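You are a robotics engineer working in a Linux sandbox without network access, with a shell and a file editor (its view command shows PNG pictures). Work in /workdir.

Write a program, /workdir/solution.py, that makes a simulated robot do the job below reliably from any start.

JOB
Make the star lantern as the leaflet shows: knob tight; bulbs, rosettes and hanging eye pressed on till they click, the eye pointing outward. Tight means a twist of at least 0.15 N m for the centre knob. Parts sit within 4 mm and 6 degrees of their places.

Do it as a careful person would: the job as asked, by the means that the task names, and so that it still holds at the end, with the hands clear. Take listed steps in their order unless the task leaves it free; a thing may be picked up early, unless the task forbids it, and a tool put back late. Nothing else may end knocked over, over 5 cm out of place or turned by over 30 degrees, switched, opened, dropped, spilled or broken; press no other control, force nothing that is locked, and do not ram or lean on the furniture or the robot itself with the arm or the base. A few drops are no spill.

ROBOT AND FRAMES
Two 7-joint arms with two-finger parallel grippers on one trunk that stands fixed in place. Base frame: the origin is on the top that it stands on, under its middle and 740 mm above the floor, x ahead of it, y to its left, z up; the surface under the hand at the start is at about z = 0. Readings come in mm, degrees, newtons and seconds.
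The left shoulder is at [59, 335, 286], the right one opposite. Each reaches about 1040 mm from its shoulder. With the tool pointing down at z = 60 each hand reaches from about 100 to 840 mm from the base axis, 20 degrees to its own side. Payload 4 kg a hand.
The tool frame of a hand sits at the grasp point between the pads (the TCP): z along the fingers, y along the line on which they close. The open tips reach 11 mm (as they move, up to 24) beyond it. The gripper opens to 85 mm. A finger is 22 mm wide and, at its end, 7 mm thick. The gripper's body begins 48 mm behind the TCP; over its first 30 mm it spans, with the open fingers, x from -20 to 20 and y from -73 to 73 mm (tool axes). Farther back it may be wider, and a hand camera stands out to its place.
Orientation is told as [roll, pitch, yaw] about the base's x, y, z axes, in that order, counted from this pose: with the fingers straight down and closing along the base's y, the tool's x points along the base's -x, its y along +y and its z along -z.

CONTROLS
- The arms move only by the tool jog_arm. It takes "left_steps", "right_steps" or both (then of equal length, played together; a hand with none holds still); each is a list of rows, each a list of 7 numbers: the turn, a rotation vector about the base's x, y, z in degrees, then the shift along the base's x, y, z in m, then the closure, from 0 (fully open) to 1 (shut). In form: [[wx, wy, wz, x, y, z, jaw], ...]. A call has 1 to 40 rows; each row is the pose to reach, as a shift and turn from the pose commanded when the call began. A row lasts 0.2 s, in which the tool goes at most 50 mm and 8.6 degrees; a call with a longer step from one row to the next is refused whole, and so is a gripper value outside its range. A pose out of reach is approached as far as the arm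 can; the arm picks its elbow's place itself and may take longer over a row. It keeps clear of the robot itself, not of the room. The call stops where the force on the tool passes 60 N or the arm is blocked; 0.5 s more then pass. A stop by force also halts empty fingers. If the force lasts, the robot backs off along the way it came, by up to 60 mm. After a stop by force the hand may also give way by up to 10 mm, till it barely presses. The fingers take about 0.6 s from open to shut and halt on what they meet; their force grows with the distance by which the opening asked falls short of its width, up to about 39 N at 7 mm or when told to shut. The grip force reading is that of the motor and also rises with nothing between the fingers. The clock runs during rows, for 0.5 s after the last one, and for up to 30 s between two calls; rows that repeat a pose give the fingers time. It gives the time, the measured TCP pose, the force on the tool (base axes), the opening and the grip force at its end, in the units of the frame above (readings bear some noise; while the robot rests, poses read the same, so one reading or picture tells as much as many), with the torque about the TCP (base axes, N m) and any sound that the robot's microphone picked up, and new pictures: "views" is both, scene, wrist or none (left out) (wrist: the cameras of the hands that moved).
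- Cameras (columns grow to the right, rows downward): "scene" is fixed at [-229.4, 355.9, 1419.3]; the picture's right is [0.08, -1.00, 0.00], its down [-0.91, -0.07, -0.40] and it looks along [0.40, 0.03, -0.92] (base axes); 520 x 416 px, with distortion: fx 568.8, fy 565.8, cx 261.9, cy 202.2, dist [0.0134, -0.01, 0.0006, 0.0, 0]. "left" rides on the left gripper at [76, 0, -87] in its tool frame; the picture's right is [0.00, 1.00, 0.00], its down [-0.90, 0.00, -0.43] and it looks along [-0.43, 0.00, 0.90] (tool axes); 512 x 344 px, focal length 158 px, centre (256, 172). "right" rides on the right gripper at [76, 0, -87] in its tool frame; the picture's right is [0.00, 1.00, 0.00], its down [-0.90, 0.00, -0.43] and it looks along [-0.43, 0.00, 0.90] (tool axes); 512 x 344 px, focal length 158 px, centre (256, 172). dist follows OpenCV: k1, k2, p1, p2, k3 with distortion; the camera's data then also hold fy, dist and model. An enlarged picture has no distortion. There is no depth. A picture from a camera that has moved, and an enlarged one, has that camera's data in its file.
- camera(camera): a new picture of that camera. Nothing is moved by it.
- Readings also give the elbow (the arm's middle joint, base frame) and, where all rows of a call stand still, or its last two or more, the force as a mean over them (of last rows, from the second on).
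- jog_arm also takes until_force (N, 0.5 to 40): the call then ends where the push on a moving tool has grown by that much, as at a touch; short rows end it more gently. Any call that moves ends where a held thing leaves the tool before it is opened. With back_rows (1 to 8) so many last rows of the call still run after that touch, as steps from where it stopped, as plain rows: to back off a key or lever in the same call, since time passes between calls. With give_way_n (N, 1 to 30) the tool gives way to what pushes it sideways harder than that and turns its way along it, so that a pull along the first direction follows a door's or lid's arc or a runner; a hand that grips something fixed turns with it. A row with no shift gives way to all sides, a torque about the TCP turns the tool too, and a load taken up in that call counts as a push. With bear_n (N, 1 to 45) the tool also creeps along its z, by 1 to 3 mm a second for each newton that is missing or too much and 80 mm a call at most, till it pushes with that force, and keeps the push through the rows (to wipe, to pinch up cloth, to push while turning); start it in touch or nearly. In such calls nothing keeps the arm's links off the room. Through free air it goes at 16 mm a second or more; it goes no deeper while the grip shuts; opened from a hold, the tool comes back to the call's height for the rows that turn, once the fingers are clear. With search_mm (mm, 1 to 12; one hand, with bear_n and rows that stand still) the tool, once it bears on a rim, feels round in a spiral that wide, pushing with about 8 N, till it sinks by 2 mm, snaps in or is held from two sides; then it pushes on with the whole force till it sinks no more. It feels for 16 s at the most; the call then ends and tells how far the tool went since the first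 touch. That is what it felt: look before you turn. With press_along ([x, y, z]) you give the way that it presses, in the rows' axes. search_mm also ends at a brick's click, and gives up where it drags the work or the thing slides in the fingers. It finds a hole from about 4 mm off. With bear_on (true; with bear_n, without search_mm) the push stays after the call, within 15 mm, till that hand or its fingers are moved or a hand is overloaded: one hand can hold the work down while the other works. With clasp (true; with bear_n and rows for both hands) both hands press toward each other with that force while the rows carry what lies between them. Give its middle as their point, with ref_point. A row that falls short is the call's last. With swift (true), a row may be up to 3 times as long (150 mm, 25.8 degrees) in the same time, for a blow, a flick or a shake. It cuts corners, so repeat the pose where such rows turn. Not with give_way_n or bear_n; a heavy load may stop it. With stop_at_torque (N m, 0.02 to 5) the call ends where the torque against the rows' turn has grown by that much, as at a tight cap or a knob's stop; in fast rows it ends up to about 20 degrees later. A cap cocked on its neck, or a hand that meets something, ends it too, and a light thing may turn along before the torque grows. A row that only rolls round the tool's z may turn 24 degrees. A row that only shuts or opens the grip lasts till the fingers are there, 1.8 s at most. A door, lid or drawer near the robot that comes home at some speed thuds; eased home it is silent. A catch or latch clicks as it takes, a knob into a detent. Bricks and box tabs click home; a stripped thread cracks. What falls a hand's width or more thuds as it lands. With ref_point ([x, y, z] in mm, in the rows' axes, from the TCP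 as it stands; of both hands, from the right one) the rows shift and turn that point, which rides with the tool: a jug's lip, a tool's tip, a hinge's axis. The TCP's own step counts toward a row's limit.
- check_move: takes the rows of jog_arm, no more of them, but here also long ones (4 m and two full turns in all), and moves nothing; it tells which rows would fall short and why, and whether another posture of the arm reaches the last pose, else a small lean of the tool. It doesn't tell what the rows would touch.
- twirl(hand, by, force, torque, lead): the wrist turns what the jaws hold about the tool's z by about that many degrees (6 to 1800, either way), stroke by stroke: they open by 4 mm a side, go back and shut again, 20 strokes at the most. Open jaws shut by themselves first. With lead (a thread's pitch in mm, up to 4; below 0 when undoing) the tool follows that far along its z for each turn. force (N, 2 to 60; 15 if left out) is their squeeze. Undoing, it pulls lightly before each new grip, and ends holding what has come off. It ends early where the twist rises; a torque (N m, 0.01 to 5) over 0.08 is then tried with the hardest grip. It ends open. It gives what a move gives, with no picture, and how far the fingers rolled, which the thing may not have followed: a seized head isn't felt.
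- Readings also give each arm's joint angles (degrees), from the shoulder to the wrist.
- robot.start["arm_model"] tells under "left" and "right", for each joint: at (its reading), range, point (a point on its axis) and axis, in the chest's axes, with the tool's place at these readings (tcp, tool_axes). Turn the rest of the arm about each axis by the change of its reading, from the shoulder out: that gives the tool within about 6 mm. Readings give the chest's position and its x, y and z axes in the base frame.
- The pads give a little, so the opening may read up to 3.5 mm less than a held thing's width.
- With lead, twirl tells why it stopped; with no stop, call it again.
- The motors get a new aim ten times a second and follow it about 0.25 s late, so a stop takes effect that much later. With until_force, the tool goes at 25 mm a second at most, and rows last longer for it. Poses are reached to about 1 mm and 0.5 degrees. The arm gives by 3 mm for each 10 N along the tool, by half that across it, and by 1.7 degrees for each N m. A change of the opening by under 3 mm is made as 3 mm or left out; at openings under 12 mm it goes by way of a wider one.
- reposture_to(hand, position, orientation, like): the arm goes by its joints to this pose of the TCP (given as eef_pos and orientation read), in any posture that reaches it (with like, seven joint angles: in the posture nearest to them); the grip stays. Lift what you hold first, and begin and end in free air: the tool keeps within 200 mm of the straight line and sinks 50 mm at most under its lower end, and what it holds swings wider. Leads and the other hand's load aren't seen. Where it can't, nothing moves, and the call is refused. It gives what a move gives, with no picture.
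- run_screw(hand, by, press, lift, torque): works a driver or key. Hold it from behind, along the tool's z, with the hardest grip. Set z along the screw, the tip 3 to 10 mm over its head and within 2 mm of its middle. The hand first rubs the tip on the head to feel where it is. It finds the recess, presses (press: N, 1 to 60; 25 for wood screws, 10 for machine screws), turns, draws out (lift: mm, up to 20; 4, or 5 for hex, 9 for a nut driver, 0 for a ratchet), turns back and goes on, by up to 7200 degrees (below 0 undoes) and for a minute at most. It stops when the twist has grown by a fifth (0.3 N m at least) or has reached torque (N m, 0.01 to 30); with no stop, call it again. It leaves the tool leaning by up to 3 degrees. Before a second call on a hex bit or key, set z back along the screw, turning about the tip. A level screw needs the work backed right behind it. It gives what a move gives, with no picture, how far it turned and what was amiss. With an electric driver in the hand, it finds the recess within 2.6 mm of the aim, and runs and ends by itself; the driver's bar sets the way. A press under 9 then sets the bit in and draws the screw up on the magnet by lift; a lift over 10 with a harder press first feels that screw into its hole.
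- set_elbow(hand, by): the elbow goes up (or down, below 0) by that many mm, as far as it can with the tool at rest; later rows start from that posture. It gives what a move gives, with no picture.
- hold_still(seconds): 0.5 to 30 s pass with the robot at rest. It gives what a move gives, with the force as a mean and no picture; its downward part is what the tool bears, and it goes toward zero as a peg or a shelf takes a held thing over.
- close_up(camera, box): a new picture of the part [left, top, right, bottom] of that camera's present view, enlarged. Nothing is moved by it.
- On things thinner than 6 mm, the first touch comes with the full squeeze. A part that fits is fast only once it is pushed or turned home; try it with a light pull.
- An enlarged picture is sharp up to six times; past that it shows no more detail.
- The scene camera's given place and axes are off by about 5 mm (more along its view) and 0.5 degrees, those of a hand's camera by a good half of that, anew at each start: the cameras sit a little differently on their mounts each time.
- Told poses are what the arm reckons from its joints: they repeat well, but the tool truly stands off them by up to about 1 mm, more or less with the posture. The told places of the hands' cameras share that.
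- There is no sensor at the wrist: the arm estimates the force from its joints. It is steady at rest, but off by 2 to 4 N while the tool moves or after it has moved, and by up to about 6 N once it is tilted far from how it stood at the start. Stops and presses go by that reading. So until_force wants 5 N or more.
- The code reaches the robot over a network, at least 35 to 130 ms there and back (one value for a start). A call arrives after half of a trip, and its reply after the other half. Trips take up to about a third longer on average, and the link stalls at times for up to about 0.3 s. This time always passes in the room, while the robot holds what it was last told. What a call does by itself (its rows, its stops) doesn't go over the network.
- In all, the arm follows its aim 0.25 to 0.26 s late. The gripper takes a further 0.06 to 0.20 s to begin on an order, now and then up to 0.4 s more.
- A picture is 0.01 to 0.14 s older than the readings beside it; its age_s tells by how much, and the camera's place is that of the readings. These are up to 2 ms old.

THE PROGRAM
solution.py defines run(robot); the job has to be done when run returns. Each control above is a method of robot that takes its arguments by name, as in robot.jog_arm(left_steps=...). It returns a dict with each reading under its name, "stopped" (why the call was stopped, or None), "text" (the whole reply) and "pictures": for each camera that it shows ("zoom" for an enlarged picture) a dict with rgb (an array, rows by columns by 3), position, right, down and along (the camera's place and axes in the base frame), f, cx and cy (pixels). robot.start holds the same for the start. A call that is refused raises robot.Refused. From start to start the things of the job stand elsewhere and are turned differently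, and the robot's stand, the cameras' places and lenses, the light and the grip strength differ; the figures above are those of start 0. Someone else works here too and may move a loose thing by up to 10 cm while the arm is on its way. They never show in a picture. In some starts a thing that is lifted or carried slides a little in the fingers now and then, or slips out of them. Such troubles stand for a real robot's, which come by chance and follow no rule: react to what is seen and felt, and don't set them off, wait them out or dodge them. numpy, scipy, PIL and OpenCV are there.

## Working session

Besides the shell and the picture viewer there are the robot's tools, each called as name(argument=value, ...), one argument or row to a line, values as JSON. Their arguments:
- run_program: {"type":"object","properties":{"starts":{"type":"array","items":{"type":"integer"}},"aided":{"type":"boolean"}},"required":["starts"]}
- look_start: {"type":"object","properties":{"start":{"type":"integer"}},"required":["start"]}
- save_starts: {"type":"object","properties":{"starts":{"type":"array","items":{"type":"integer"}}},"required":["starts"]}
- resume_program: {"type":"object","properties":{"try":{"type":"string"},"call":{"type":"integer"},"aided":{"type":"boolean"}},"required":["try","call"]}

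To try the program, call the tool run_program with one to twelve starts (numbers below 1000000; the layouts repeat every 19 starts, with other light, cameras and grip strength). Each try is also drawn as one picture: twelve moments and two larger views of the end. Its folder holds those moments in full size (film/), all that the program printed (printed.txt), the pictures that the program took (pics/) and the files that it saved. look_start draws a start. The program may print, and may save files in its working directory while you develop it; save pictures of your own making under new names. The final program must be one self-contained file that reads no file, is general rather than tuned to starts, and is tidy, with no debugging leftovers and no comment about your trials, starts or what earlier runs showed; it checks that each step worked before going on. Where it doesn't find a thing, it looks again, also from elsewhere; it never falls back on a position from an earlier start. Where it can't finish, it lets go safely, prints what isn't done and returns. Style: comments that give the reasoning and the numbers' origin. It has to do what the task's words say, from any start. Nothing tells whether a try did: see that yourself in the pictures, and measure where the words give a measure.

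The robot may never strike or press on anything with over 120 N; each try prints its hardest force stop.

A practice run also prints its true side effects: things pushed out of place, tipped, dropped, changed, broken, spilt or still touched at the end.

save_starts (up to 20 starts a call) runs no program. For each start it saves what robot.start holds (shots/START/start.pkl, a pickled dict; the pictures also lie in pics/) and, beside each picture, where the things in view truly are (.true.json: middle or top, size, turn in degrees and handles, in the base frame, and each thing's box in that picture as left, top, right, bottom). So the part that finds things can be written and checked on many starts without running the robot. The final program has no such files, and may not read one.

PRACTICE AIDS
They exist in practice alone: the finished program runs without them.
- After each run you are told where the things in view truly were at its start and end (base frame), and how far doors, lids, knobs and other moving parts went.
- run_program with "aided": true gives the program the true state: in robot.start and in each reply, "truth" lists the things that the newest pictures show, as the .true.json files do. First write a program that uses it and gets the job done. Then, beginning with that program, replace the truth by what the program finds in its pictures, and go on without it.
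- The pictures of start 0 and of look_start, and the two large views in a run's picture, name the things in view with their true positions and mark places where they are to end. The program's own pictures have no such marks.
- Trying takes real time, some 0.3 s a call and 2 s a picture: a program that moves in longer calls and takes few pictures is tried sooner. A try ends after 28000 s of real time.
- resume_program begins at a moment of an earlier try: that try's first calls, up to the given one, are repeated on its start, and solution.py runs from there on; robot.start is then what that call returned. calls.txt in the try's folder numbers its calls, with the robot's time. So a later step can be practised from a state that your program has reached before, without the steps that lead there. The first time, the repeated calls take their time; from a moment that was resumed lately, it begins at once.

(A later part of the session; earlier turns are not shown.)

```bash
cd /workdir && for s in 10 11 13 15 16 17 18 0 1 2 4 5; do echo "--- $s"; grep -E "SAY|END|RESCUE|ANYWAY|REFUSED|REPOS" runs/019_start$s/log.txt | cut -c1-170 | head -24; done
```

```text
--- 10
   c4 t6 repos {}  F [0.2, 0.9, -0.5] Mz -0.14 w 85.1 0.0  ['REPOS']
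   c5 t10 repos {}  F [1.6, 0.5, 1.4] Mz -0.22 w 85.1 0.1  ['REPOS']
   c8 t16 repos {}  F [0.5, -0.6, 1.3] Mz 0.09 w 85.1 0.1  ['REPOS']
   c9 t20 repos {}  F [0.6, -0.4, 1.0] Mz 0.08 w 85.1 0.1  ['REPOS']
   c81 t131 repos {}  F [-1.3, -0.9, 0.6] Mz -0.25 w 85.1 0.0  ['REPOS']
   c82 t135 repos {}  F [-1.0, -0.4, -0.3] Mz -0.24 w 85.1 0.1  ['REPOS']
   c83 t139 repos {}  F [-0.6, -1.0, 0.7] Mz -0.31 w 85.1 0.0  ['REPOS']
   c84 t143 repos {}  F [-2.5, -0.8, 0.5] Mz -0.12 w 85.1 0.1  ['REPOS']
   c250 t369 repos {}  F [-0.8, -1.5, 0.5] Mz 0.05 w 20.7 0.1  ['REPOS']
   c251 t372 repos {}  F [0.4, 0.6, 1.0] Mz 0.06 w 20.7 0.0  ['REPOS']
   SAY c286 bulb: the fingers didn't get hold of it
   c298 t435 repos {}  F [-0.4, 0.5, -1.3] Mz 0.08 w 85.1 0.2  ['REPOS']
   c299 t439 repos {}  F [1.0, 1.2, -1.1] Mz -0.17 w 85.1 0.0  ['REPOS']
   p0301 ANYWAY 0.86 [ 575.1 -437.3    9.6] [ 575.2 -437.2    9.4] tilt 0 head 157 low 1.0
   c334 t492 repos {}  F [0.4, 1.2, -0.4] Mz -0.08 w 85.1 0.0  ['REPOS']
   c335 t496 repos {}  F [-0.4, 0.0, 0.3] Mz -0.05 w 85.1 0.0  ['REPOS']
   p0337 ANYWAY 0.87 [ 616.7 -418.4    9.6] [ 616.4 -418.3    9.5] tilt 2 head -135 low 1.2
   c339 t503 repos {}  F [-1.5, 1.1, -1.0] Mz -0.04 w 85.1 0.1  ['REPOS']
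   c340 t507 repos {}  F [-1.2, 1.0, -0.6] Mz -0.17 w 85.1 0.0  ['REPOS']
   c341 t511 repos {}  F [-0.4, 0.7, -1.1] Mz -0.01 w 85.1 0.0  ['REPOS']
   c368 t548 repos {}  F [0.9, 0.8, -0.5] Mz -0.08 w 85.1 0.1  ['REPOS']
   c369 t554 repos {}  F [-1.1, 1.5, 0.0] Mz -0.06 w 85.1 0.1  ['REPOS']
   p0371 ANYWAY 0.92 [549.1 116.7   9.2] [548.9 116.8   9.4] tilt 3 head 173 low 1.3
   c404 t604 repos {}  F [0.1, 2.3, 1.3] Mz -0.08 w 85.1 0.1  ['REPOS']
--- 11
   c4 t6 repos {}  F [-0.4, 0.7, 0.2] Mz -0.09 w 85.1 0.1  ['REPOS']
   c5 t10 repos {}  F [-0.6, 0.9, 2.2] Mz -0.05 w 85.1 0.0  ['REPOS']
   c8 t16 repos {}  F [-0.9, -0.4, -0.1] Mz 0.0 w 85.1 0.0  ['REPOS']
   c9 t20 repos {}  F [-1.5, -0.1, 0.5] Mz -0.05 w 85.1 0.1  ['REPOS']
   c65 t101 repos {}  F [-0.1, -0.2, -0.4] Mz -0.06 w 85.1 0.0  ['REPOS']
   c66 t105 repos {}  F [-1.9, 0.4, 0.9] Mz -0.03 w 85.1 0.1  ['REPOS']
   c82 t134 repos {}  F [-0.8, 1.8, 0.1] Mz -0.11 w 85.1 0.0  ['REPOS']
   c83 t138 repos {}  F [-0.5, 0.9, -0.5] Mz -0.05 w 85.1 0.0  ['REPOS']
   c84 t142 repos {}  F [0.6, 1.6, -1.7] Mz 0.02 w 85.1 0.0  ['REPOS']
   c85 t147 repos {}  F [-0.9, 0.8, -5.0] Mz 0.07 w 85.1 0.0  ['REPOS']
   c98 t164 repos {}  F [-1.3, 1.1, -1.4] Mz -0.13 w 85.1 0.0  ['REPOS']
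   c99 t169 repos {}  F [-2.4, 1.5, 0.5] Mz -0.04 w 85.1 0.1  ['REPOS']
   REFUSED reposture_to left [496. 158. 228.] [94.  2. 55. 99. 19. 56. 69.] it found no way there; nothing moved
   REFUSED reposture_to left [473. 122. 228.] [85.  4. 41. 99. 32. 58. 58.] it found no way there; nothing moved
   REFUSED reposture_to left [324. -93. 228.] [ 76.  44.  29.  93. -27.  50. 108.] it found no way there; nothing moved
   c307 t466 repos {} [ 82.7 223.8 100.9] F [-1.9, 4.1, 2.0] Mz -0.53 w 16.8 31.7  ['REPOS']
   c308 t472 repos {} [ 0.2 -0.  91.9] F [-1.6, 2.5, -0.5] Mz -0.3 w 16.8 32.4  ['REPOS']
   c321 t503 repos {}  F [-1.6, 0.7, 0.7] Mz -0.18 w 26.4 0.0  ['REPOS']
   c322 t506 repos {}  F [-1.3, 0.4, -0.1] Mz -0.16 w 26.4 0.1  ['REPOS']
   c470 t728 repos {} [ 170.8 -217.4   99.2] F [-2.0, 0.0, 0.7] Mz 0.2 w 16.8 32.2  ['REPOS']
   c471 t731 repos {} [-0.9  0.6 94.1] F [-0.7, -0.6, 1.4] Mz 0.15 w 16.8 32.1  ['REPOS']
   c754 t1298 repos {} [  -3.1 -293.6   92.7] F [-0.9, -1.2, 0.9] Mz -0.02 w 18.2 31.5  ['REPOS']
   c755 t1302 repos {} [  21.3 -171.2   92.2] F [-1.0, -0.2, 0.7] Mz 0.03 w 0.0 26.0 stopped (right hand): the held thing left the tool; the commanded pose is now the mea
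   SAY c755 eye: it slipped in the fingers
--- 13
   c4 t6 repos {}  F [-1.1, -0.5, 1.4] Mz -0.11 w 85.2 0.0  ['REPOS']
   c5 t11 repos {}  F [0.2, -0.3, 0.4] Mz 0.09 w 85.2 0.1  ['REPOS']
   c8 t16 repos {}  F [2.5, 1.3, -0.1] Mz 0.08 w 85.2 0.0  ['REPOS']
   c9 t21 repos {}  F [3.9, 2.1, -1.3] Mz 0.22 w 85.2 0.1  ['REPOS']
   c81 t132 repos {}  F [4.0, 2.0, 0.3] Mz 0.18 w 85.2 0.1  ['REPOS']
   c82 t136 repos {}  F [4.3, 2.2, -0.3] Mz 0.47 w 85.2 0.0  ['REPOS']
   c83 t140 repos {}  F [3.4, 2.4, 0.3] Mz 0.44 w 85.2 0.0  ['REPOS']
   c84 t144 repos {}  F [2.9, 2.7, 0.2] Mz 0.29 w 85.2 0.0  ['REPOS']
   c97 t160 repos {}  F [1.9, 2.8, 1.2] Mz 0.36 w 85.2 0.1  ['REPOS']
   c98 t166 repos {}  F [3.9, 1.6, 0.1] Mz 0.08 w 85.2 0.0  ['REPOS']
   c418 t610 repos {}  F [-0.8, -1.4, 1.7] Mz 0.11 w 85.2 0.0  ['REPOS']
   c419 t616 repos {}  F [-1.3, -0.2, 1.4] Mz -0.1 w 85.2 0.1  ['REPOS']
   SAY c787 eye: it wouldn't go on
   c797 t1348 repos {}  F [1.0, 1.6, -2.2] Mz -0.05 w 27.6 0.1  ['REPOS']
   c798 t1352 repos {}  F [2.0, 1.9, -0.8] Mz 0.29 w 27.6 0.1  ['REPOS']
   c828 t1396 repos {}  F [0.8, 0.0, 0.4] Mz -0.09 w 26.7 0.1  ['REPOS']
   c829 t1400 repos {}  F [1.4, -0.8, 1.5] Mz -0.09 w 26.7 0.1  ['REPOS']
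END 18 c830 t1401 frame [390.3 -40.1] -4.4 cpu 60
--- 15
   c4 t6 repos {}  F [-1.1, 1.5, -0.5] Mz 0.05 w 85.3 0.0  ['REPOS']
   c5 t11 repos {}  F [-0.7, 0.6, -0.6] Mz 0.15 w 85.3 0.0  ['REPOS']
   c8 t16 repos {}  F [0.2, -0.2, 0.6] Mz -0.04 w 85.3 0.0  ['REPOS']
   c9 t21 repos {}  F [1.2, 0.1, 0.5] Mz 0.1 w 85.3 0.2  ['REPOS']
   c81 t138 repos {}  F [-0.9, 0.2, -2.3] Mz -0.18 w 85.3 0.0  ['REPOS']
   c82 t142 repos {}  F [-0.8, -1.0, -1.0] Mz 0.05 w 85.3 0.1  ['REPOS']
   c83 t147 repos {}  F [-2.4, -0.7, -1.1] Mz 0.04 w 85.3 0.0  ['REPOS']
   c84 t151 repos {}  F [-1.3, -1.2, -1.1] Mz -0.09 w 85.3 0.1  ['REPOS']
   c310 t483 repos {}  F [1.9, 0.9, 2.0] Mz -0.05 w 85.3 0.1  ['REPOS', 'like [10. 28. -1. 91.  6. 41. 74.] got [ 22. -15. -26. 117.  11.  62.  33.]']
   c311 t490 repos {}  F [0.8, 0.2, 1.0] Mz 0.01 w 85.3 0.0  ['REPOS', 'like [ 76.  58.   0.  63.  13.  42. 146.] got [ 72.  49. -16.  32.  22.  83. 151.]']
   c321 t505 repos {}  F [0.7, -1.8, -0.1] Mz -0.03 w 16.7 26.2  ['REPOS']
   c322 t510 repos {}  F [1.6, -1.0, 1.0] Mz -0.04 w 16.7 25.8  ['REPOS']
   SAY c518 flower: it slipped in the fingers
   p0535 ANYWAY 0.27 [385.4 -33.2  44.1] [386. -32.  42.] tilt 10 head -2 low 29.1
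   p0544 ANYWAY 0.88 [382.4 -27.5  45.5] [379.4 -25.9  39. ] tilt 26 head 93 low 16.8
   plan 0.05 left RESCUE0 [220. 120.] tilt 0 | lean 6 str 0.00 intr 0.00 | lean 20 str 0.00 intr 0.00
   p0581 ANYWAY 0.96 [220.4 120.4   6.6] [220.3 120.4   6.9] tilt 1 head 12 low -0.6
   c828 t1492 repos {} [ -25.5 -294.3   94.4] F [-0.3, -0.2, -0.6] Mz -0.09 w 18.1 25.1  ['REPOS']
   c829 t1496 repos {} [ -25.8 -215.2   94.7] F [-0.9, -0.6, -0.5] Mz 0.02 w 18.1 26.1  ['REPOS']
   c830 t1500 repos {} [ -12.1 -120.6   94.4] F [0.1, -1.4, -0.9] Mz -0.08 w 18.1 26.1  ['REPOS']
   c831 t1505 repos {} [-0.6  0.2 93.4] F [-0.3, -1.5, -0.6] Mz 0.05 w 18.1 25.4  ['REPOS']
   c843 t1524 repos {}  F [0.2, 0.7, -0.6] Mz 0.14 w 27.3 0.0  ['REPOS']
   c844 t1529 repos {}  F [0.3, 0.4, -0.5] Mz 0.1 w 27.3 0.0  ['REPOS']
END 18 c845 t1530 frame [388.4 -46.9] -9.4 cpu 61
--- 16
   c4 t7 repos {}  F [0.0, 3.3, 1.5] Mz -0.29 w 85.2 0.0  ['REPOS']
   c5 t11 repos {}  F [1.9, 0.9, 1.0] Mz -0.17 w 85.2 0.0  ['REPOS']
   c8 t17 repos {}  F [-0.6, 0.2, 1.6] Mz 0.16 w 85.2 0.0  ['REPOS']
   c9 t21 repos {}  F [0.8, 0.4, 1.1] Mz 0.02 w 85.2 0.1  ['REPOS']
   c81 t137 repos {}  F [-0.9, -0.1, 0.8] Mz -0.29 w 85.2 0.1  ['REPOS']
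   c82 t141 repos {}  F [-1.2, 0.2, -0.2] Mz -0.22 w 85.2 0.1  ['REPOS']
   c83 t145 repos {}  F [-1.6, 0.7, -1.2] Mz -0.07 w 85.2 0.1  ['REPOS']
   c84 t150 repos {}  F [-1.8, 0.5, -1.7] Mz 0.23 w 85.2 0.0  ['REPOS']
   c97 t168 repos {}  F [0.2, 0.4, 0.1] Mz -0.04 w 85.2 0.0  ['REPOS']
   c98 t173 repos {}  F [0.5, 1.8, 1.2] Mz -0.05 w 85.2 0.1  ['REPOS']
   c125 t220 repos {} [-65.1  93.6  94. ] F [1.2, 1.5, 0.2] Mz 0.04 w 12.0 24.8  ['REPOS']
   c126 t224 repos {} [-9.4 10.3 92.8] F [-0.8, 1.7, 1.3] Mz -0.01 w 0.0 20.3 stopped (right hand): the held thing left the tool; the commanded pose is now the measured o
   SAY c126 yellow point: it slipped in the fingers
   p0143 ANYWAY 0.89 [467.7  -2.2  23. ] [467.   -1.4  24.9] tilt 74 head 3 low 0.5
   plan 2.60 left RESCUE1 [249.5 181.8] tilt 0 | lean 42 str 0.07 intr 0.38 | lean 35 str 0.00 intr 0.00
   p0181 ANYWAY 1.00 [259.  199.7  11.2] [259.4 200.8  11.5] tilt 0 head 60 low 0.7
   SAY c212 red point: it has been moved
   c235 t393 repos {} [201.6  19.9 104.3] F [0.9, 1.7, -1.0] Mz 0.0 w 12.0 25.1  ['REPOS']
   c236 t397 repos {} [  0.6  -0.4 109.7] F [-0.1, 0.7, -0.6] Mz 0.07 w 12.0 25.2  ['REPOS']
   c248 t414 repos {}  F [0.0, 0.7, -0.4] Mz -0.1 w 21.1 0.0  ['REPOS']
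   c249 t418 repos {}  F [-1.0, -0.3, -1.1] Mz -0.14 w 21.1 0.0  ['REPOS']
   c250 t422 repos {}  F [-1.5, -0.3, 0.4] Mz -0.13 w 20.9 0.1  ['REPOS']
   c277 t459 repos {}  F [0.5, 1.3, -0.1] Mz 0.06 w 21.1 0.0  ['REPOS']
   c278 t464 repos {}  F [0.6, 1.6, -0.5] Mz 0.1 w 21.1 0.0  ['REPOS']
--- 17
   c4 t7 repos {}  F [-0.8, 1.2, -0.6] Mz -0.26 w 85.3 0.0  ['REPOS']
   c5 t11 repos {}  F [-1.3, 0.3, 0.0] Mz 0.16 w 85.3 0.0  ['REPOS']
   c8 t17 repos {}  F [-0.3, -0.5, -0.9] Mz 0.05 w 85.3 0.0  ['REPOS']
   c9 t21 repos {}  F [0.0, -0.2, 0.9] Mz -0.25 w 85.3 0.1  ['REPOS']
   c81 t131 repos {}  F [-1.0, -0.1, 2.4] Mz -0.05 w 85.3 0.1  ['REPOS']
   c82 t136 repos {}  F [-1.4, -0.3, 1.7] Mz -0.03 w 85.3 0.1  ['REPOS']
   c83 t140 repos {}  F [0.2, 1.2, 0.6] Mz 0.12 w 85.3 0.0  ['REPOS']
   c84 t144 repos {}  F [0.7, -0.5, 0.4] Mz 0.25 w 85.3 0.0  ['REPOS']
   c124 t207 repos {} [-112.1  114.1   95.9] F [-2.2, -1.0, -0.6] Mz -0.05 w 11.9 29.8  ['REPOS']
   c125 t212 repos {} [-0.1  0.2 94.8] F [-2.3, 0.1, -0.6] Mz -0.11 w 11.9 29.8  ['REPOS']
   c249 t369 repos {}  F [-0.5, -0.8, -0.3] Mz 0.2 w 20.8 0.1  ['REPOS']
   c250 t372 repos {}  F [-0.1, 0.6, 1.3] Mz 0.0 w 20.8 0.0  ['REPOS']
   SAY c314 bulb: it has been moved
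   c372 t549 repos {}  F [-1.4, -1.0, -1.2] Mz -0.03 w 26.5 0.0  ['REPOS']
   c373 t555 repos {}  F [-1.0, -0.8, -0.7] Mz -0.28 w 26.5 0.3  ['REPOS']
   c422 t628 repos {}  F [-0.5, -1.4, -0.9] Mz -0.25 w 26.5 0.1  ['REPOS']
   c423 t632 repos {}  F [-2.1, -0.3, -0.9] Mz -0.11 w 26.5 0.1  ['REPOS']
   c424 t637 repos {}  F [-0.3, -0.7, -1.8] Mz 0.06 w 26.5 0.1  ['REPOS']
   c536 t784 repos {} [-107.   113.4   90.7] F [-0.8, -0.5, -1.6] Mz 0.0 w 38.1 29.4  ['REPOS']
   c537 t788 repos {} [ 0.1 -0.2 91.3] F [-1.0, -0.6, -0.1] Mz 0.01 w 38.1 29.8  ['REPOS']
END 18 c813 t1385 frame [389.5 -44.9] -1.8 cpu 59
--- 18
   c4 t6 repos {}  F [-0.2, 0.4, 1.7] Mz -0.14 w 85.2 0.0  ['REPOS']
   c5 t10 repos {}  F [1.3, -0.6, 0.7] Mz -0.18 w 85.2 0.1  ['REPOS']
   c47 t71 repos {}  F [0.2, -0.9, -0.3] Mz 0.01 w 85.2 0.0  ['REPOS']
   c48 t75 repos {}  F [0.9, -0.6, -1.1] Mz -0.06 w 85.2 0.1  ['REPOS']
   c85 t128 repos {}  F [0.9, -2.6, -0.4] Mz 0.25 w 85.2 0.1  ['REPOS']
   c86 t132 repos {}  F [1.0, -1.1, 0.6] Mz 0.16 w 85.2 0.2  ['REPOS']
   c87 t136 repos {}  F [-0.8, 1.2, -1.6] Mz 0.36 w 85.2 0.3  ['REPOS']
   c88 t140 repos {}  F [0.3, -0.7, -0.7] Mz 0.12 w 85.2 0.2  ['REPOS']
   c134 t201 repos {}  F [1.1, -1.3, -0.5] Mz 0.15 w 20.8 0.0  ['REPOS']
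   c135 t205 repos {}  F [-0.2, -0.8, -0.7] Mz 0.02 w 20.8 0.1  ['REPOS']
   c136 t209 repos {}  F [1.0, -2.2, 1.6] Mz 0.23 w 20.8 0.1  ['REPOS']
   c137 t214 repos {}  F [1.0, -1.0, -0.3] Mz -0.01 w 20.8 0.0  ['REPOS']
   c152 t230 repos {} [177.3  42.8  92.3] F [0.2, 0.1, -0.3] Mz 0.17 w 12.0 44.4  ['REPOS']
   c153 t235 repos {} [ 0.3 -0.2 92.5] F [-0.5, -1.2, -0.8] Mz 0.18 w 12.0 43.6  ['REPOS']
   c287 t411 repos {}  F [-0.5, 0.1, -0.6] Mz 0.09 w 85.2 0.0  ['REPOS']
   c288 t414 repos {}  F [2.6, 0.7, 0.7] Mz 0.14 w 85.2 0.0  ['REPOS']
   c298 t428 repos {} [134.9  93.1  95.3] F [0.2, 1.0, 0.2] Mz 0.18 w 16.8 43.5  ['REPOS']
   c299 t432 repos {} [-0.1 -0.4 91.5] F [0.7, -0.2, 0.8] Mz 0.18 w 16.8 44.2  ['REPOS']
   SAY c300 bulb: it slipped in the fingers
   p0328 ANYWAY 0.79 [402.2  33.1   8.9] [402.6  33.2   8.7] tilt 1 head -87 low 0.3
   c363 t518 repos {}  F [2.0, 0.0, 0.4] Mz 0.3 w 85.2 0.0  ['REPOS']
   c364 t522 repos {}  F [0.6, -1.5, -0.1] Mz 0.13 w 85.2 0.0  ['REPOS']
   c365 t526 repos {}  F [0.3, -1.6, -0.4] Mz 0.46 w 85.2 0.1  ['REPOS']
   p0367 ANYWAY 0.91 [642.1  56.9   8.6] [641.9  56.8   8.8] tilt 2 head -146 low 0.5
--- 0
   c4 t6 repos {}  F [0.7, 0.4, 1.4] Mz -0.03 w 85.2 0.0  ['REPOS']
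   c5 t10 repos {}  F [1.5, -1.3, 0.4] Mz 0.1 w 85.2 0.0  ['REPOS']
   SAY c48 frame: the arm couldn't reach
   c96 t145 repos {}  F [0.3, -0.6, 1.1] Mz 0.13 w 85.2 0.0  ['REPOS']
   c97 t149 repos {}  F [0.2, 2.1, 1.4] Mz 0.34 w 85.2 0.0  ['REPOS']
   c98 t153 repos {}  F [1.3, 1.8, 2.0] Mz 0.22 w 85.2 0.0  ['REPOS']
   c99 t157 repos {}  F [1.1, 1.6, 1.2] Mz 0.09 w 85.2 0.0  ['REPOS']
   c112 t172 repos {}  F [0.2, 0.7, -0.7] Mz 0.08 w 85.2 0.1  ['REPOS']
   c113 t177 repos {}  F [-0.2, 0.4, -0.8] Mz -0.14 w 85.2 0.1  ['REPOS']
   SAY c126 frame: the arm couldn't reach
   c174 t267 repos {}  F [0.7, 1.1, -0.2] Mz 0.23 w 85.2 0.1  ['REPOS']
   c175 t271 repos {}  F [1.2, 1.2, 2.0] Mz 0.27 w 85.2 0.0  ['REPOS']
   c176 t275 repos {}  F [3.5, 1.3, 1.9] Mz -0.02 w 85.2 0.1  ['REPOS']
   c177 t279 repos {}  F [2.0, 2.3, 1.3] Mz 0.03 w 85.2 0.1  ['REPOS']
   c302 t442 repos {} [-0.7 -0.3 97.3] F [-0.5, 1.7, -0.8] Mz 0.05 w 12.0 38.9  ['REPOS']
   c422 t607 repos {}  F [-1.0, -0.9, -3.1] Mz 0.15 w 85.2 0.1  ['REPOS']
   c423 t613 repos {}  F [0.6, -1.7, 0.1] Mz -0.04 w 85.2 0.2  ['REPOS']
   c430 t622 repos {}  F [0.4, -0.5, 0.8] Mz 0.02 w 85.2 0.0  ['REPOS']
   c431 t624 repos {}  F [0.6, -1.5, 0.3] Mz 0.0 w 85.2 0.0  ['REPOS']
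   REFUSED reposture_to right [664. -24. 362.] [27. 64. -0. 45. -0. 71.  2.] it found no way there; nothing moved
   REFUSED reposture_to right [664. -24. 362.] [ 20.  65. -22.  45.  21.  72.  -7.] it found no way there; nothing moved
   REFUSED reposture_to right [664. -24. 362.] [ 34.  65.  22.  45. -21.  72.  11.] it found no way there; nothing moved
   REFUSED reposture_to right [664. -24. 353.] [27. 64. -0. 45. -0. 71.  2.] it found no way there; nothing moved
END 18 c844 t1392 frame [386.5 354.3] -26.1 cpu 71
--- 1
   c4 t6 repos {}  F [0.5, 1.5, -0.8] Mz -0.12 w 85.1 0.1  ['REPOS']
   c5 t11 repos {}  F [1.1, 0.9, -1.2] Mz -0.03 w 85.1 0.0  ['REPOS']
   c8 t16 repos {}  F [0.2, -0.5, 0.3] Mz 0.1 w 85.1 0.0  ['REPOS']
   c9 t21 repos {}  F [0.8, -1.4, 0.5] Mz 0.23 w 85.1 0.0  ['REPOS']
   c81 t130 repos {}  F [-1.0, -1.5, 0.5] Mz 0.07 w 85.1 0.1  ['REPOS']
   c82 t134 repos {}  F [0.6, -1.3, 1.5] Mz 0.27 w 85.1 0.1  ['REPOS']
   c83 t138 repos {}  F [0.1, -1.5, 1.3] Mz 0.17 w 85.1 0.0  ['REPOS']
   c84 t142 repos {}  F [-1.5, -0.3, 0.7] Mz 0.28 w 85.1 0.1  ['REPOS']
   c97 t158 repos {}  F [0.2, -2.1, 0.1] Mz 0.2 w 85.1 0.1  ['REPOS']
   c98 t163 repos {}  F [0.9, -1.3, 1.1] Mz -0.01 w 85.1 0.1  ['REPOS']
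   c431 t657 repos {}  F [-0.4, -1.0, 0.9] Mz 0.15 w 25.5 0.2  ['REPOS']
   c432 t661 repos {}  F [1.1, -1.4, -1.0] Mz 0.16 w 25.5 0.0  ['REPOS']
   c433 t666 repos {}  F [-0.5, -1.2, 0.6] Mz -0.1 w 25.5 0.0  ['REPOS']
   c631 t1093 repos {}  F [-0.3, 2.6, -2.0] Mz -0.07 w 46.9 0.1  ['REPOS']
   c632 t1096 repos {}  F [0.4, 0.7, -1.3] Mz -0.05 w 46.9 0.1  ['REPOS']
   c709 t1196 repos {} [  14.4 -219.8   91.3] F [-1.3, -1.1, -2.1] Mz -0.12 w 18.0 24.6  ['REPOS']
   c710 t1200 repos {} [  15.4 -114.7   91.9] F [-1.7, -0.3, -0.3] Mz -0.08 w 18.0 25.2  ['REPOS']
   c711 t1205 repos {} [-0.1 -0.3 91.4] F [-1.0, 0.5, -0.8] Mz -0.08 w 18.0 25.2  ['REPOS']
   c725 t1227 repos {}  F [1.6, 2.3, -1.9] Mz -0.24 w 27.3 0.1  ['REPOS']
   c726 t1231 repos {}  F [2.7, 0.2, -0.1] Mz -0.14 w 27.3 0.1  ['REPOS']
END 18 c727 t1233 frame [383.8 -49.3] -3.1 cpu 50
--- 2
   c4 t6 repos {}  F [1.8, 0.9, 1.9] Mz -0.09 w 85.3 0.0  ['REPOS']
   c5 t11 repos {}  F [1.9, 2.1, 0.6] Mz -0.13 w 85.3 0.0  ['REPOS']
   c8 t16 repos {}  F [0.9, 0.0, 0.9] Mz 0.11 w 85.3 0.1  ['REPOS']
   c9 t21 repos {}  F [-0.3, 1.5, 0.4] Mz 0.03 w 85.3 0.0  ['REPOS']
   c56 t85 repos {}  F [1.4, 0.7, 2.2] Mz -0.21 w 85.3 0.0  ['REPOS']
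   c57 t89 repos {}  F [0.0, -0.7, 2.6] Mz 0.0 w 85.3 0.0  ['REPOS']
   c58 t93 repos {}  F [-0.8, -1.5, 4.0] Mz -0.08 w 85.3 0.1  ['REPOS']
   c59 t98 repos {}  F [-0.5, -1.6, 2.5] Mz -0.07 w 85.3 0.0  ['REPOS']
   c84 t139 repos {}  F [-1.1, 0.3, 0.7] Mz -0.08 w 85.3 0.1  ['REPOS']
   c85 t143 repos {}  F [0.7, 2.2, 1.3] Mz 0.02 w 85.3 0.1  ['REPOS']
   c86 t147 repos {}  F [0.7, 0.2, 1.5] Mz -0.1 w 85.3 0.1  ['REPOS']
   c87 t152 repos {}  F [0.9, 0.3, 2.5] Mz -0.18 w 85.3 0.0  ['REPOS']
   c255 t377 repos {}  F [1.0, -0.1, -0.1] Mz 0.04 w 20.9 0.0  ['REPOS']
   c256 t381 repos {}  F [1.2, 0.1, 1.0] Mz 0.14 w 20.9 0.1  ['REPOS']
   c341 t486 repos {}  F [1.0, 1.8, 2.1] Mz -0.1 w 85.3 0.0  ['REPOS']
   REFUSED reposture_to left [ 189. -493.  330.] [ 68.  75. -21.  34.  -8.  49.  53.] it found no way there; nothing moved
   c353 t510 repos {} [ 0.3 -0.5 92.2] F [1.3, 0.0, 1.8] Mz -0.28 w 16.5 29.1  ['REPOS']
   c433 t624 repos {} [ 178.  -146.1   96.9] F [-0.1, -2.3, 1.3] Mz -0.02 w 16.8 29.1  ['REPOS']
   c434 t628 repos {} [-0.3 -0.2 91.9] F [1.4, -0.7, -0.5] Mz 0.02 w 16.8 29.0  ['REPOS']
   c445 t645 repos {}  F [1.3, 2.0, 0.7] Mz -0.12 w 25.5 0.0  ['REPOS']
   c446 t649 repos {}  F [1.8, 1.5, 0.1] Mz -0.23 w 25.5 0.0  ['REPOS']
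   c536 t823 repos {}  F [-0.9, -1.0, 1.3] Mz 0.19 w 46.4 0.1  ['REPOS', 'like [-79. -22. -49.  92.  77. -39. -67.] got [-106.  -54.  -84.  138.   12.  -60.  -29.]']
   c537 t830 repos {}  F [3.1, 0.6, 1.0] Mz -0.2 w 46.4 0.2  ['REPOS']
   c727 t1264 repos {}  F [1.1, 2.9, 1.5] Mz 0.02 w 85.3 0.0  ['REPOS']
--- 4
   c7 t12 repos {}  F [1.6, 0.2, -1.8] Mz -0.1 w 85.3 0.1  ['REPOS']
   c8 t16 repos {}  F [0.1, -1.4, 1.6] Mz -0.04 w 85.3 0.1  ['REPOS']
   c64 t93 repos {}  F [-0.4, 0.1, 1.7] Mz 0.03 w 85.3 0.1  ['REPOS']
   c65 t98 repos {}  F [-0.3, 0.0, 1.6] Mz -0.01 w 85.3 0.2  ['REPOS']
   c81 t126 repos {}  F [-0.9, -2.4, -1.8] Mz -0.04 w 85.3 0.1  ['REPOS']
   c82 t130 repos {}  F [-1.0, -2.1, -1.3] Mz 0.06 w 85.3 0.0  ['REPOS']
   c83 t135 repos {}  F [-1.1, -3.7, -2.2] Mz -0.17 w 85.3 0.1  ['REPOS']
   c84 t139 repos {}  F [-0.8, 1.2, -1.0] Mz 0.13 w 85.3 0.1  ['REPOS']
   c97 t156 repos {}  F [0.5, -1.3, -1.7] Mz -0.1 w 85.3 0.1  ['REPOS']
   c98 t161 repos {}  F [-1.1, 0.9, 0.2] Mz -0.04 w 85.3 0.0  ['REPOS']
   SAY c198 green point: it has been moved
   c261 t392 repos {}  F [0.4, -1.8, 0.1] Mz 0.01 w 20.8 0.1  ['REPOS']
   c262 t395 repos {}  F [0.2, -1.7, -0.9] Mz 0.26 w 20.8 0.2  ['REPOS']
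   c318 t483 repos {}  F [0.7, -2.8, -0.9] Mz 0.19 w 26.5 0.0  ['REPOS']
   c319 t487 repos {}  F [0.5, 0.5, -0.6] Mz -0.12 w 26.5 0.1  ['REPOS']
   SAY c385 bulb: it slipped in the fingers
   p0402 ANYWAY 0.90 [ 522.8 -222.     9.5] [ 522.8 -222.     9.2] tilt 1 head -52 low 0.9
   p0432 ANYWAY 0.85 [420.5 160.5   9.3] [420.8 160.9   8.6] tilt 2 head -77 low 0.4
   c434 t660 repos {}  F [-0.3, -0.8, 1.6] Mz -0.12 w 85.3 0.1  ['REPOS']
   c435 t664 repos {}  F [-1.2, -1.4, 0.2] Mz -0.39 w 85.3 0.0  ['REPOS']
   c436 t669 repos {}  F [0.0, -0.4, 1.9] Mz -0.02 w 85.3 0.1  ['REPOS']
   SAY c446 bulb: the arm was stopped on its way
   SAY c449 bulb: it slipped in the fingers
   p0482 ANYWAY 0.80 [ 262.2 -486.2   10.2] [ 262.3 -485.7    9.7] tilt 1 head -107 low 1.4
--- 5
   c7 t12 repos {}  F [0.6, 0.3, -0.5] Mz -0.02 w 85.2 0.0  ['REPOS']
   c8 t16 repos {}  F [1.0, -1.1, -1.0] Mz 0.08 w 85.2 0.0  ['REPOS']
   c80 t128 repos {}  F [0.8, 0.0, -1.3] Mz 0.06 w 85.2 0.0  ['REPOS']
   c81 t131 repos {}  F [1.5, 0.2, -0.6] Mz 0.12 w 85.2 0.2  ['REPOS']
   c82 t136 repos {}  F [0.4, 2.0, -0.1] Mz 0.13 w 85.2 0.0  ['REPOS']
   c83 t140 repos {}  F [0.1, 3.2, 1.4] Mz 0.23 w 85.2 0.0  ['REPOS']
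   c261 t408 repos {}  F [0.5, -0.7, -0.1] Mz 0.08 w 20.8 0.0  ['REPOS']
   c262 t412 repos {}  F [1.3, -1.1, -1.5] Mz 0.1 w 20.8 0.1  ['REPOS']
   SAY c473 bulb: it slipped in the fingers
   p0490 ANYWAY 0.82 [ 363.1 -313.3    9.8] [ 363.3 -314.3    9.2] tilt 5 head 94 low 1.2
   c518 t804 repos {}  F [-0.9, -0.7, -0.6] Mz 0.02 w 85.2 0.1  ['REPOS']
   c519 t808 repos {}  F [-0.3, 2.2, 1.3] Mz -0.09 w 85.2 0.1  ['REPOS']
   p0521 ANYWAY 0.85 [219.7 204.7   8.7] [219.8 204.9   8.3] tilt 1 head -86 low -0.1
   c524 t815 repos {}  F [-0.2, 0.4, 1.5] Mz 0.02 w 85.2 0.1  ['REPOS']
   c525 t818 repos {}  F [0.0, 1.6, 0.4] Mz -0.11 w 85.2 0.0  ['REPOS']
   c539 t841 repos {} [-75.1 -43.9  99.3] F [-0.1, -0.3, -0.4] Mz 0.01 w 16.4 28.8  ['REPOS']
   c540 t845 repos {} [ 0.7 -0.1 92.5] F [-2.1, -0.4, -2.6] Mz 0.27 w 16.4 28.6  ['REPOS']
   c846 t1445 repos {} [ -52.3 -174.8  100.7] F [-1.8, 0.9, -0.3] Mz -0.05 w 17.9 29.2  ['REPOS']
   c847 t1450 repos {} [ -0.2  -0.3 102.6] F [-1.0, 1.6, 0.7] Mz -0.21 w 17.9 28.9  ['REPOS']
   c859 t1468 repos {}  F [-1.3, 1.2, 0.1] Mz -0.06 w 26.8 0.1  ['REPOS']
   c860 t1472 repos {}  F [-0.2, 0.2, -0.9] Mz -0.03 w 26.8 0.1  ['REPOS']
END 18 c861 t1474 frame [386.  -24.7] -3.6 cpu 60
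```

```bash
cd /workdir && cat src/j_job.py
```

```text
# ---------------------------------------------------------------------------------------------
# The job
# ---------------------------------------------------------------------------------------------

class Job(Workplace):
    def __init__(self, robot):
        super().__init__(robot)
        # The seat of the part in work, once that part has been let go of there.
        self.placed = None
        self.knob_turned = 0.0

    def take(self, kind, plan):
        hand, pinch = plan.hand, plan.pinch
        self.travel(hand, shift(z=30) @ plan.start @ plan.grip, pinch.width + SPREAD)
        view = self.single_out(kind, hand.look(kind.middle(plan.start), kind.size + 30))
        pose = self.measure_lying(view, kind, plan.start)
        if pose is None and kind not in self.upset:
            raise Setback("it has been moved")
        pose = plan.start if pose is None else pose
        goal = pose @ plan.grip
        hand.move(shift(z=22) @ goal, rest=1)
        hand.move(goal, step=5, rest=1, until_force=8)
        down = hand.pose[2, 3] < goal[2, 3] + 2.5
        if down:
            hand.open_to(0)
        # The pads give, so the opening reads up to 3.5 mm less than the part's width. To be laid
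        # down again, the part needn't be held just where it was meant to be.
        least, most = (pinch.width - 4.5, pinch.width + 1.5) if plan.direct else (4, pinch.width + SPREAD - 1)
        if not (down and least < hand.width < most):
            hand.open_to(pinch.width + SPREAD)
            hand.shunned.append(goal)
            self.mislay(kind, kind.middle(pose))
            raise Setback("the fingers didn't get hold of it")
        # The fingers push it to their middle.
        held = inverse(hand.pose) @ pose
        self.load = Load(hand, kind, pinch, hand.width, shift(y=-(held @ kind.jaws(pinch))[1, 3]) @ held)
        self.check_move(hand.move(shift(z=35) @ hand.aim, step=12, rest=1))
        self.measure_load(kind.solid)

    def measure_load(self, shape):
        """Measures how the part sits in the fingers; if it isn't as it was, it is sought further round."""
        hand, kind, pinch = self.load.hand, self.load.kind, self.load.pinch
        view = hand.look(kind.middle(self.load.pose), kind.size + 25)
        pivot = hand.pose @ shift(z=tip_reach(pinch.width) - pinch.depth)
        for spread, reaches, enough in (((2, 1, 0.5, 0.5, 2, 3), (4, 2, 1.2, 1), 0.4),
                                        ((5, 1, 2, 0.5, 10, 3), (9, 6, 4, 2, 1.2, 1), 0.6)):
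            pose, share = fit_pose(view, shape, self.load.pose, pivot, spread, reaches)
            if share > enough:
                self.load.held = inverse(hand.pose) @ pose
                return

    def let_go(self):
        hand, pinch, self.load = self.load.hand, self.load.pinch, None
        hand.open_to(pinch.width + SPREAD)
        hand.move(shift(z=35) @ hand.aim, step=12, rest=1)

    def put_down(self, spot):
        hand, kind = self.load.hand, self.load.kind
        goal = spot @ inverse(self.load.held)
        self.travel(hand, shift(z=12) @ goal)
        hand.move(shift(z=-3) @ goal, step=2, until_force=6)
        self.loose[kind][:1] = [kind.middle(spot)]
        self.let_go()

    def height_over(self, seat):
        return (inverse(self.frame @ seat) @ self.load.pose)[2, 3]

    def insert(self, seat):
        """Brings the load over its socket, post or peg and lowers it till it rests."""
        hand, kind = self.load.hand, self.load.kind

        def tool(height):
            return self.frame @ shift(z=height) @ seat @ inverse(self.load.held)

        for _ in range(3):
            self.travel(hand, tool(kind.mouth + 20))
            if not self.fit_frame(self.look_past_load(hand)):
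                self.find_frame([hand])
                continue
            self.measure_load(kind.before(self.lantern_bodies(self.load.pose)))
            self.check_move(hand.move(tool(kind.mouth + 4), step=8, rest=1))
            hand.clicked = False
            hand.move(tool(kind.rest - 3), step=1.5, until_force=6)
            # Feeling round for the hole drags the frame along if the part is already in it.
            for _ in range(2):
                if self.height_over(seat) > kind.rest + 3 and not self.load.slipped:
                    hand.press(7, rows=2, search_mm=4)
            # A part that slips once it has found the hole falls the rest of the way by itself.
            if self.height_over(seat) < (kind.mouth - 2 if self.load.slipped else kind.rest + 3.5):
                return
            self.check_load()
        raise Setback("it wouldn't go on")

    def press_home(self, seat):
        """Presses ever harder till it clicks, or till the part slides in the fingers."""
        hand = self.load.hand
        for force in (14, 19, 24, 29):
            if not (hand.clicked or self.load.slipped) and self.height_over(seat) > -2.5:
                hand.press(force)

    def place(self, kind, seat):
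        """Finds a part and sets it on its seat, by way of free spots if it lies awkwardly."""
        for _ in range(5):
            pose = self.find(kind)
            if kind.lies_flat(pose):
                plan = choose_plan(self.table, self.hands, kind, pose, levelled(self.frame) @ seat)
            else:
                plan = rescue_plan(self.table, self.hands, kind, pose)
            seat = inverse(levelled(self.frame)) @ plan.goal if plan.direct else seat
            self.take(kind, plan)
            if plan.direct:
                self.insert(seat)
                if kind.clicks:
                    self.press_home(seat)
                self.let_go()
                self.placed = seat
                return
            self.put_down(plan.goal)
        raise Setback("no grip suits it")

    def come_over(self, tools, opening):
        """Brings a hand over the easiest of these tool poses on the frame. Gives the hand and that pose."""
        costs = [effort(self.table, hand, self.frame @ tools, hand_balls(opening)) + lean_of(tools) / 40
                 + 0.3 * hand.parked for hand in self.hands]
        hand, tool = self.hands[np.argmin(np.min(costs, 1))], tools[np.argmin(np.min(costs, 0))]
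        self.travel(hand, self.frame @ shift(z=35) @ tool, opening)
        if not self.fit_frame(hand.look()):
            self.find_frame(self.hands)
            raise Setback("the frame has moved")
        hand.move(self.frame @ shift(z=20) @ tool, step=8, rest=1)
        return hand, self.frame @ tool

    def press_on_top(self, kind, seat):
        """Presses with the shut finger tips, for a part that hasn't clicked yet. False if it isn't there."""
        top = [0, 0, kind.corners[:, 2].max()]
        hand, tool = self.come_over(np.array([seat @ tool_at(top, yaw, lean) @ shift(z=-tip_reach(0))
                                              for lean in (0, 20, -20) for yaw in range(0, 360, 30)]), 0.01)
        hand.clicked = False
        touched = hand.move(shift(z=-5) @ tool, step=1.5, until_force=6)["stopped"]
        there = touched and hand.pose[2, 3] < tool[2, 3] + kind.rest + 3.5
        for force in (20, 28, 36, 44):
            if there and not hand.clicked:
                hand.press(force)
        hand.move(shift(z=35) @ hand.aim, step=12, rest=1)
        if there and not hand.clicked:
            print(f"{kind.name}: pressed on with 44 N, but no click was heard")
        return there

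    def is_tight(self, hand, home, opening):
        """Turns the knob on while pressing the frame on the table; True if the twist stops the hand.

        The reading of the twist is good to 0.06 N m, hence 0.22 for the 0.15 that is asked.
        """
        hand.open_to(0)
        hand.press(10, rows=2)
        stopped = hand.move(hand.aim @ turn(z=30), swing=2, bear_n=10, stop_at_torque=0.22)["stopped"]
        hand.open_to(opening)
        hand.move(home, rest=1)
        return bool(stopped) and "torque" in stopped

    def screw_tight(self, kind, seat):
        """Runs the knob down its thread and tightens it. False if it isn't on the post."""
        pinch = kind.pinches[0]
        opening = pinch.width + SPREAD
        # The finger tips stay 3.5 mm over the flower, and the knob sinks between them as it turns.
        hand, home = self.come_over(kind.variants(seat) @ shift(z=1) @ kind.grips(pinch)[0], opening)
        hand.move(home, step=3, rest=1, until_force=8)
        hand.open_to(0)
        there = abs(hand.width - pinch.width) < 4 and hand.pose[2, 3] < home[2, 3] + 3
        tight = False
        for _ in range(16 if there else 0):
            # Three strokes at a time, with the thread's lead of 1 mm: over more the hand drifts off the knob.
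            reply = hand.note(self.robot.twirl(hand=hand.side, by=470, lead=1.0, torque=0.15))
            self.knob_turned += reply["fingers rolled"]
            hand.resync()
            hand.set_opening(opening)
            hand.move(home, rest=1)
            # The thread takes six turns; a twist that comes much sooner is only a snag.
            tight = (reply["stopped"] and any(self.is_tight(hand, home, opening) for _ in range(2))
                     and self.is_tight(hand, home, opening) and self.knob_turned > 4 * 360)
            if tight:
                break
        hand.open_to(opening)
        hand.move(shift(z=35) @ hand.aim, step=12, rest=1)
        if there:
            # The twist may have turned the frame.
            self.find_frame(self.hands)
            if not tight:
                raise Setback("it wouldn't get tight")
        return there

    def lies_on_seat(self, hand, kind, seat):
        """Whether a part that is only laid on lies as it should, seen by the hand that has let go of it."""
        if not self.fit_frame(hand.look()):
            self.find_frame(self.hands)
            hand = self.go_over((self.frame @ seat)[:3, 3], 150, self.hands)
            self.fit_frame(hand.look())
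        due = self.frame @ seat
        view = hand.look(kind.middle(due), kind.size + 25)
        pose, share = fit_pose(view, kind.before(self.lantern_bodies(due)), due, due, (1, 1, 2, 2, 2, 3), (4, 2, 1.2, 1))
        off = inverse(due) @ pose
        return share > 0.4 and length(off[:3, 3]) < 3.5 and length(rotation_vector(off)) < 4.5

    def mount(self, kind, seat):
        if self.placed is None:
            self.place(kind, seat)
        seat, hand = self.placed, min(self.hands, key=lambda hand: hand.parked)
        if kind is CENTRE_KNOB:
            there = self.screw_tight(kind, seat)
        elif kind.clicks:
            there = hand.clicked or self.press_on_top(kind, seat)
        else:
            there = self.lies_on_seat(hand, kind, seat)
        self.placed = None
        if not there:
            self.mislay(kind, kind.middle(self.frame @ seat))
            raise Setback("it isn't on its seat")
        self.mounted.append((kind, seat))
        del self.loose[kind][:1]
        for hand in self.hands:
            hand.shunned.clear()
        self.restack()

    def recover(self):
        """After a setback: lays down what is still held, and notes where to look for what isn't."""
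        if not self.load:
            return
        hand, kind, pinch = self.load.hand, self.load.kind, self.load.pinch
        # Fingers that have lost their load take a moment to shut.
        hand.play([hand.aim] * 3)
        if self.load.slipped:
            self.mislay(kind, kind.middle(self.load.pose))
            self.load.width = hand.width
        if hand.width < 3:
            self.load = None
            return
        grips = inverse(self.load.held)[None]
        spots, costs = resting_places(self.table, hand, kind, pinch, grips, self.load.pose[:3, 3])
        self.put_down(spots[costs.argmin()])

    def persist(self, what, step, *arguments):
        """Tries the step until it works; False if it doesn't."""
        for _ in range(8):
            try:
                self.recover()
                step(*arguments)
                return True
            except (Setback, self.robot.Refused) as setback:
                print(f"{what}: {setback}")
        return False

    def prepare(self):
        self.first_survey()
        self.find_frame(self.hands, range(0, 360, 6))
        for hand in sorted(self.hands, key=lambda hand: hand.parked):
            self.calibrate(hand)

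    def build(self):
        if self.persist("frame", self.prepare):
            for kind, seat in STEPS[len(self.mounted):]:
                if not self.persist(kind.name, self.mount, kind, seat):
                    break
        for hand in sorted(self.hands, key=lambda hand: hand.parked):
            self.persist("hands clear", self.park, hand)
        if len(self.mounted) < len(STEPS):
            print("Not done:", ", ".join(kind.name for kind, _ in STEPS[len(self.mounted):]))


def run(robot):
    Job(robot).build()
```

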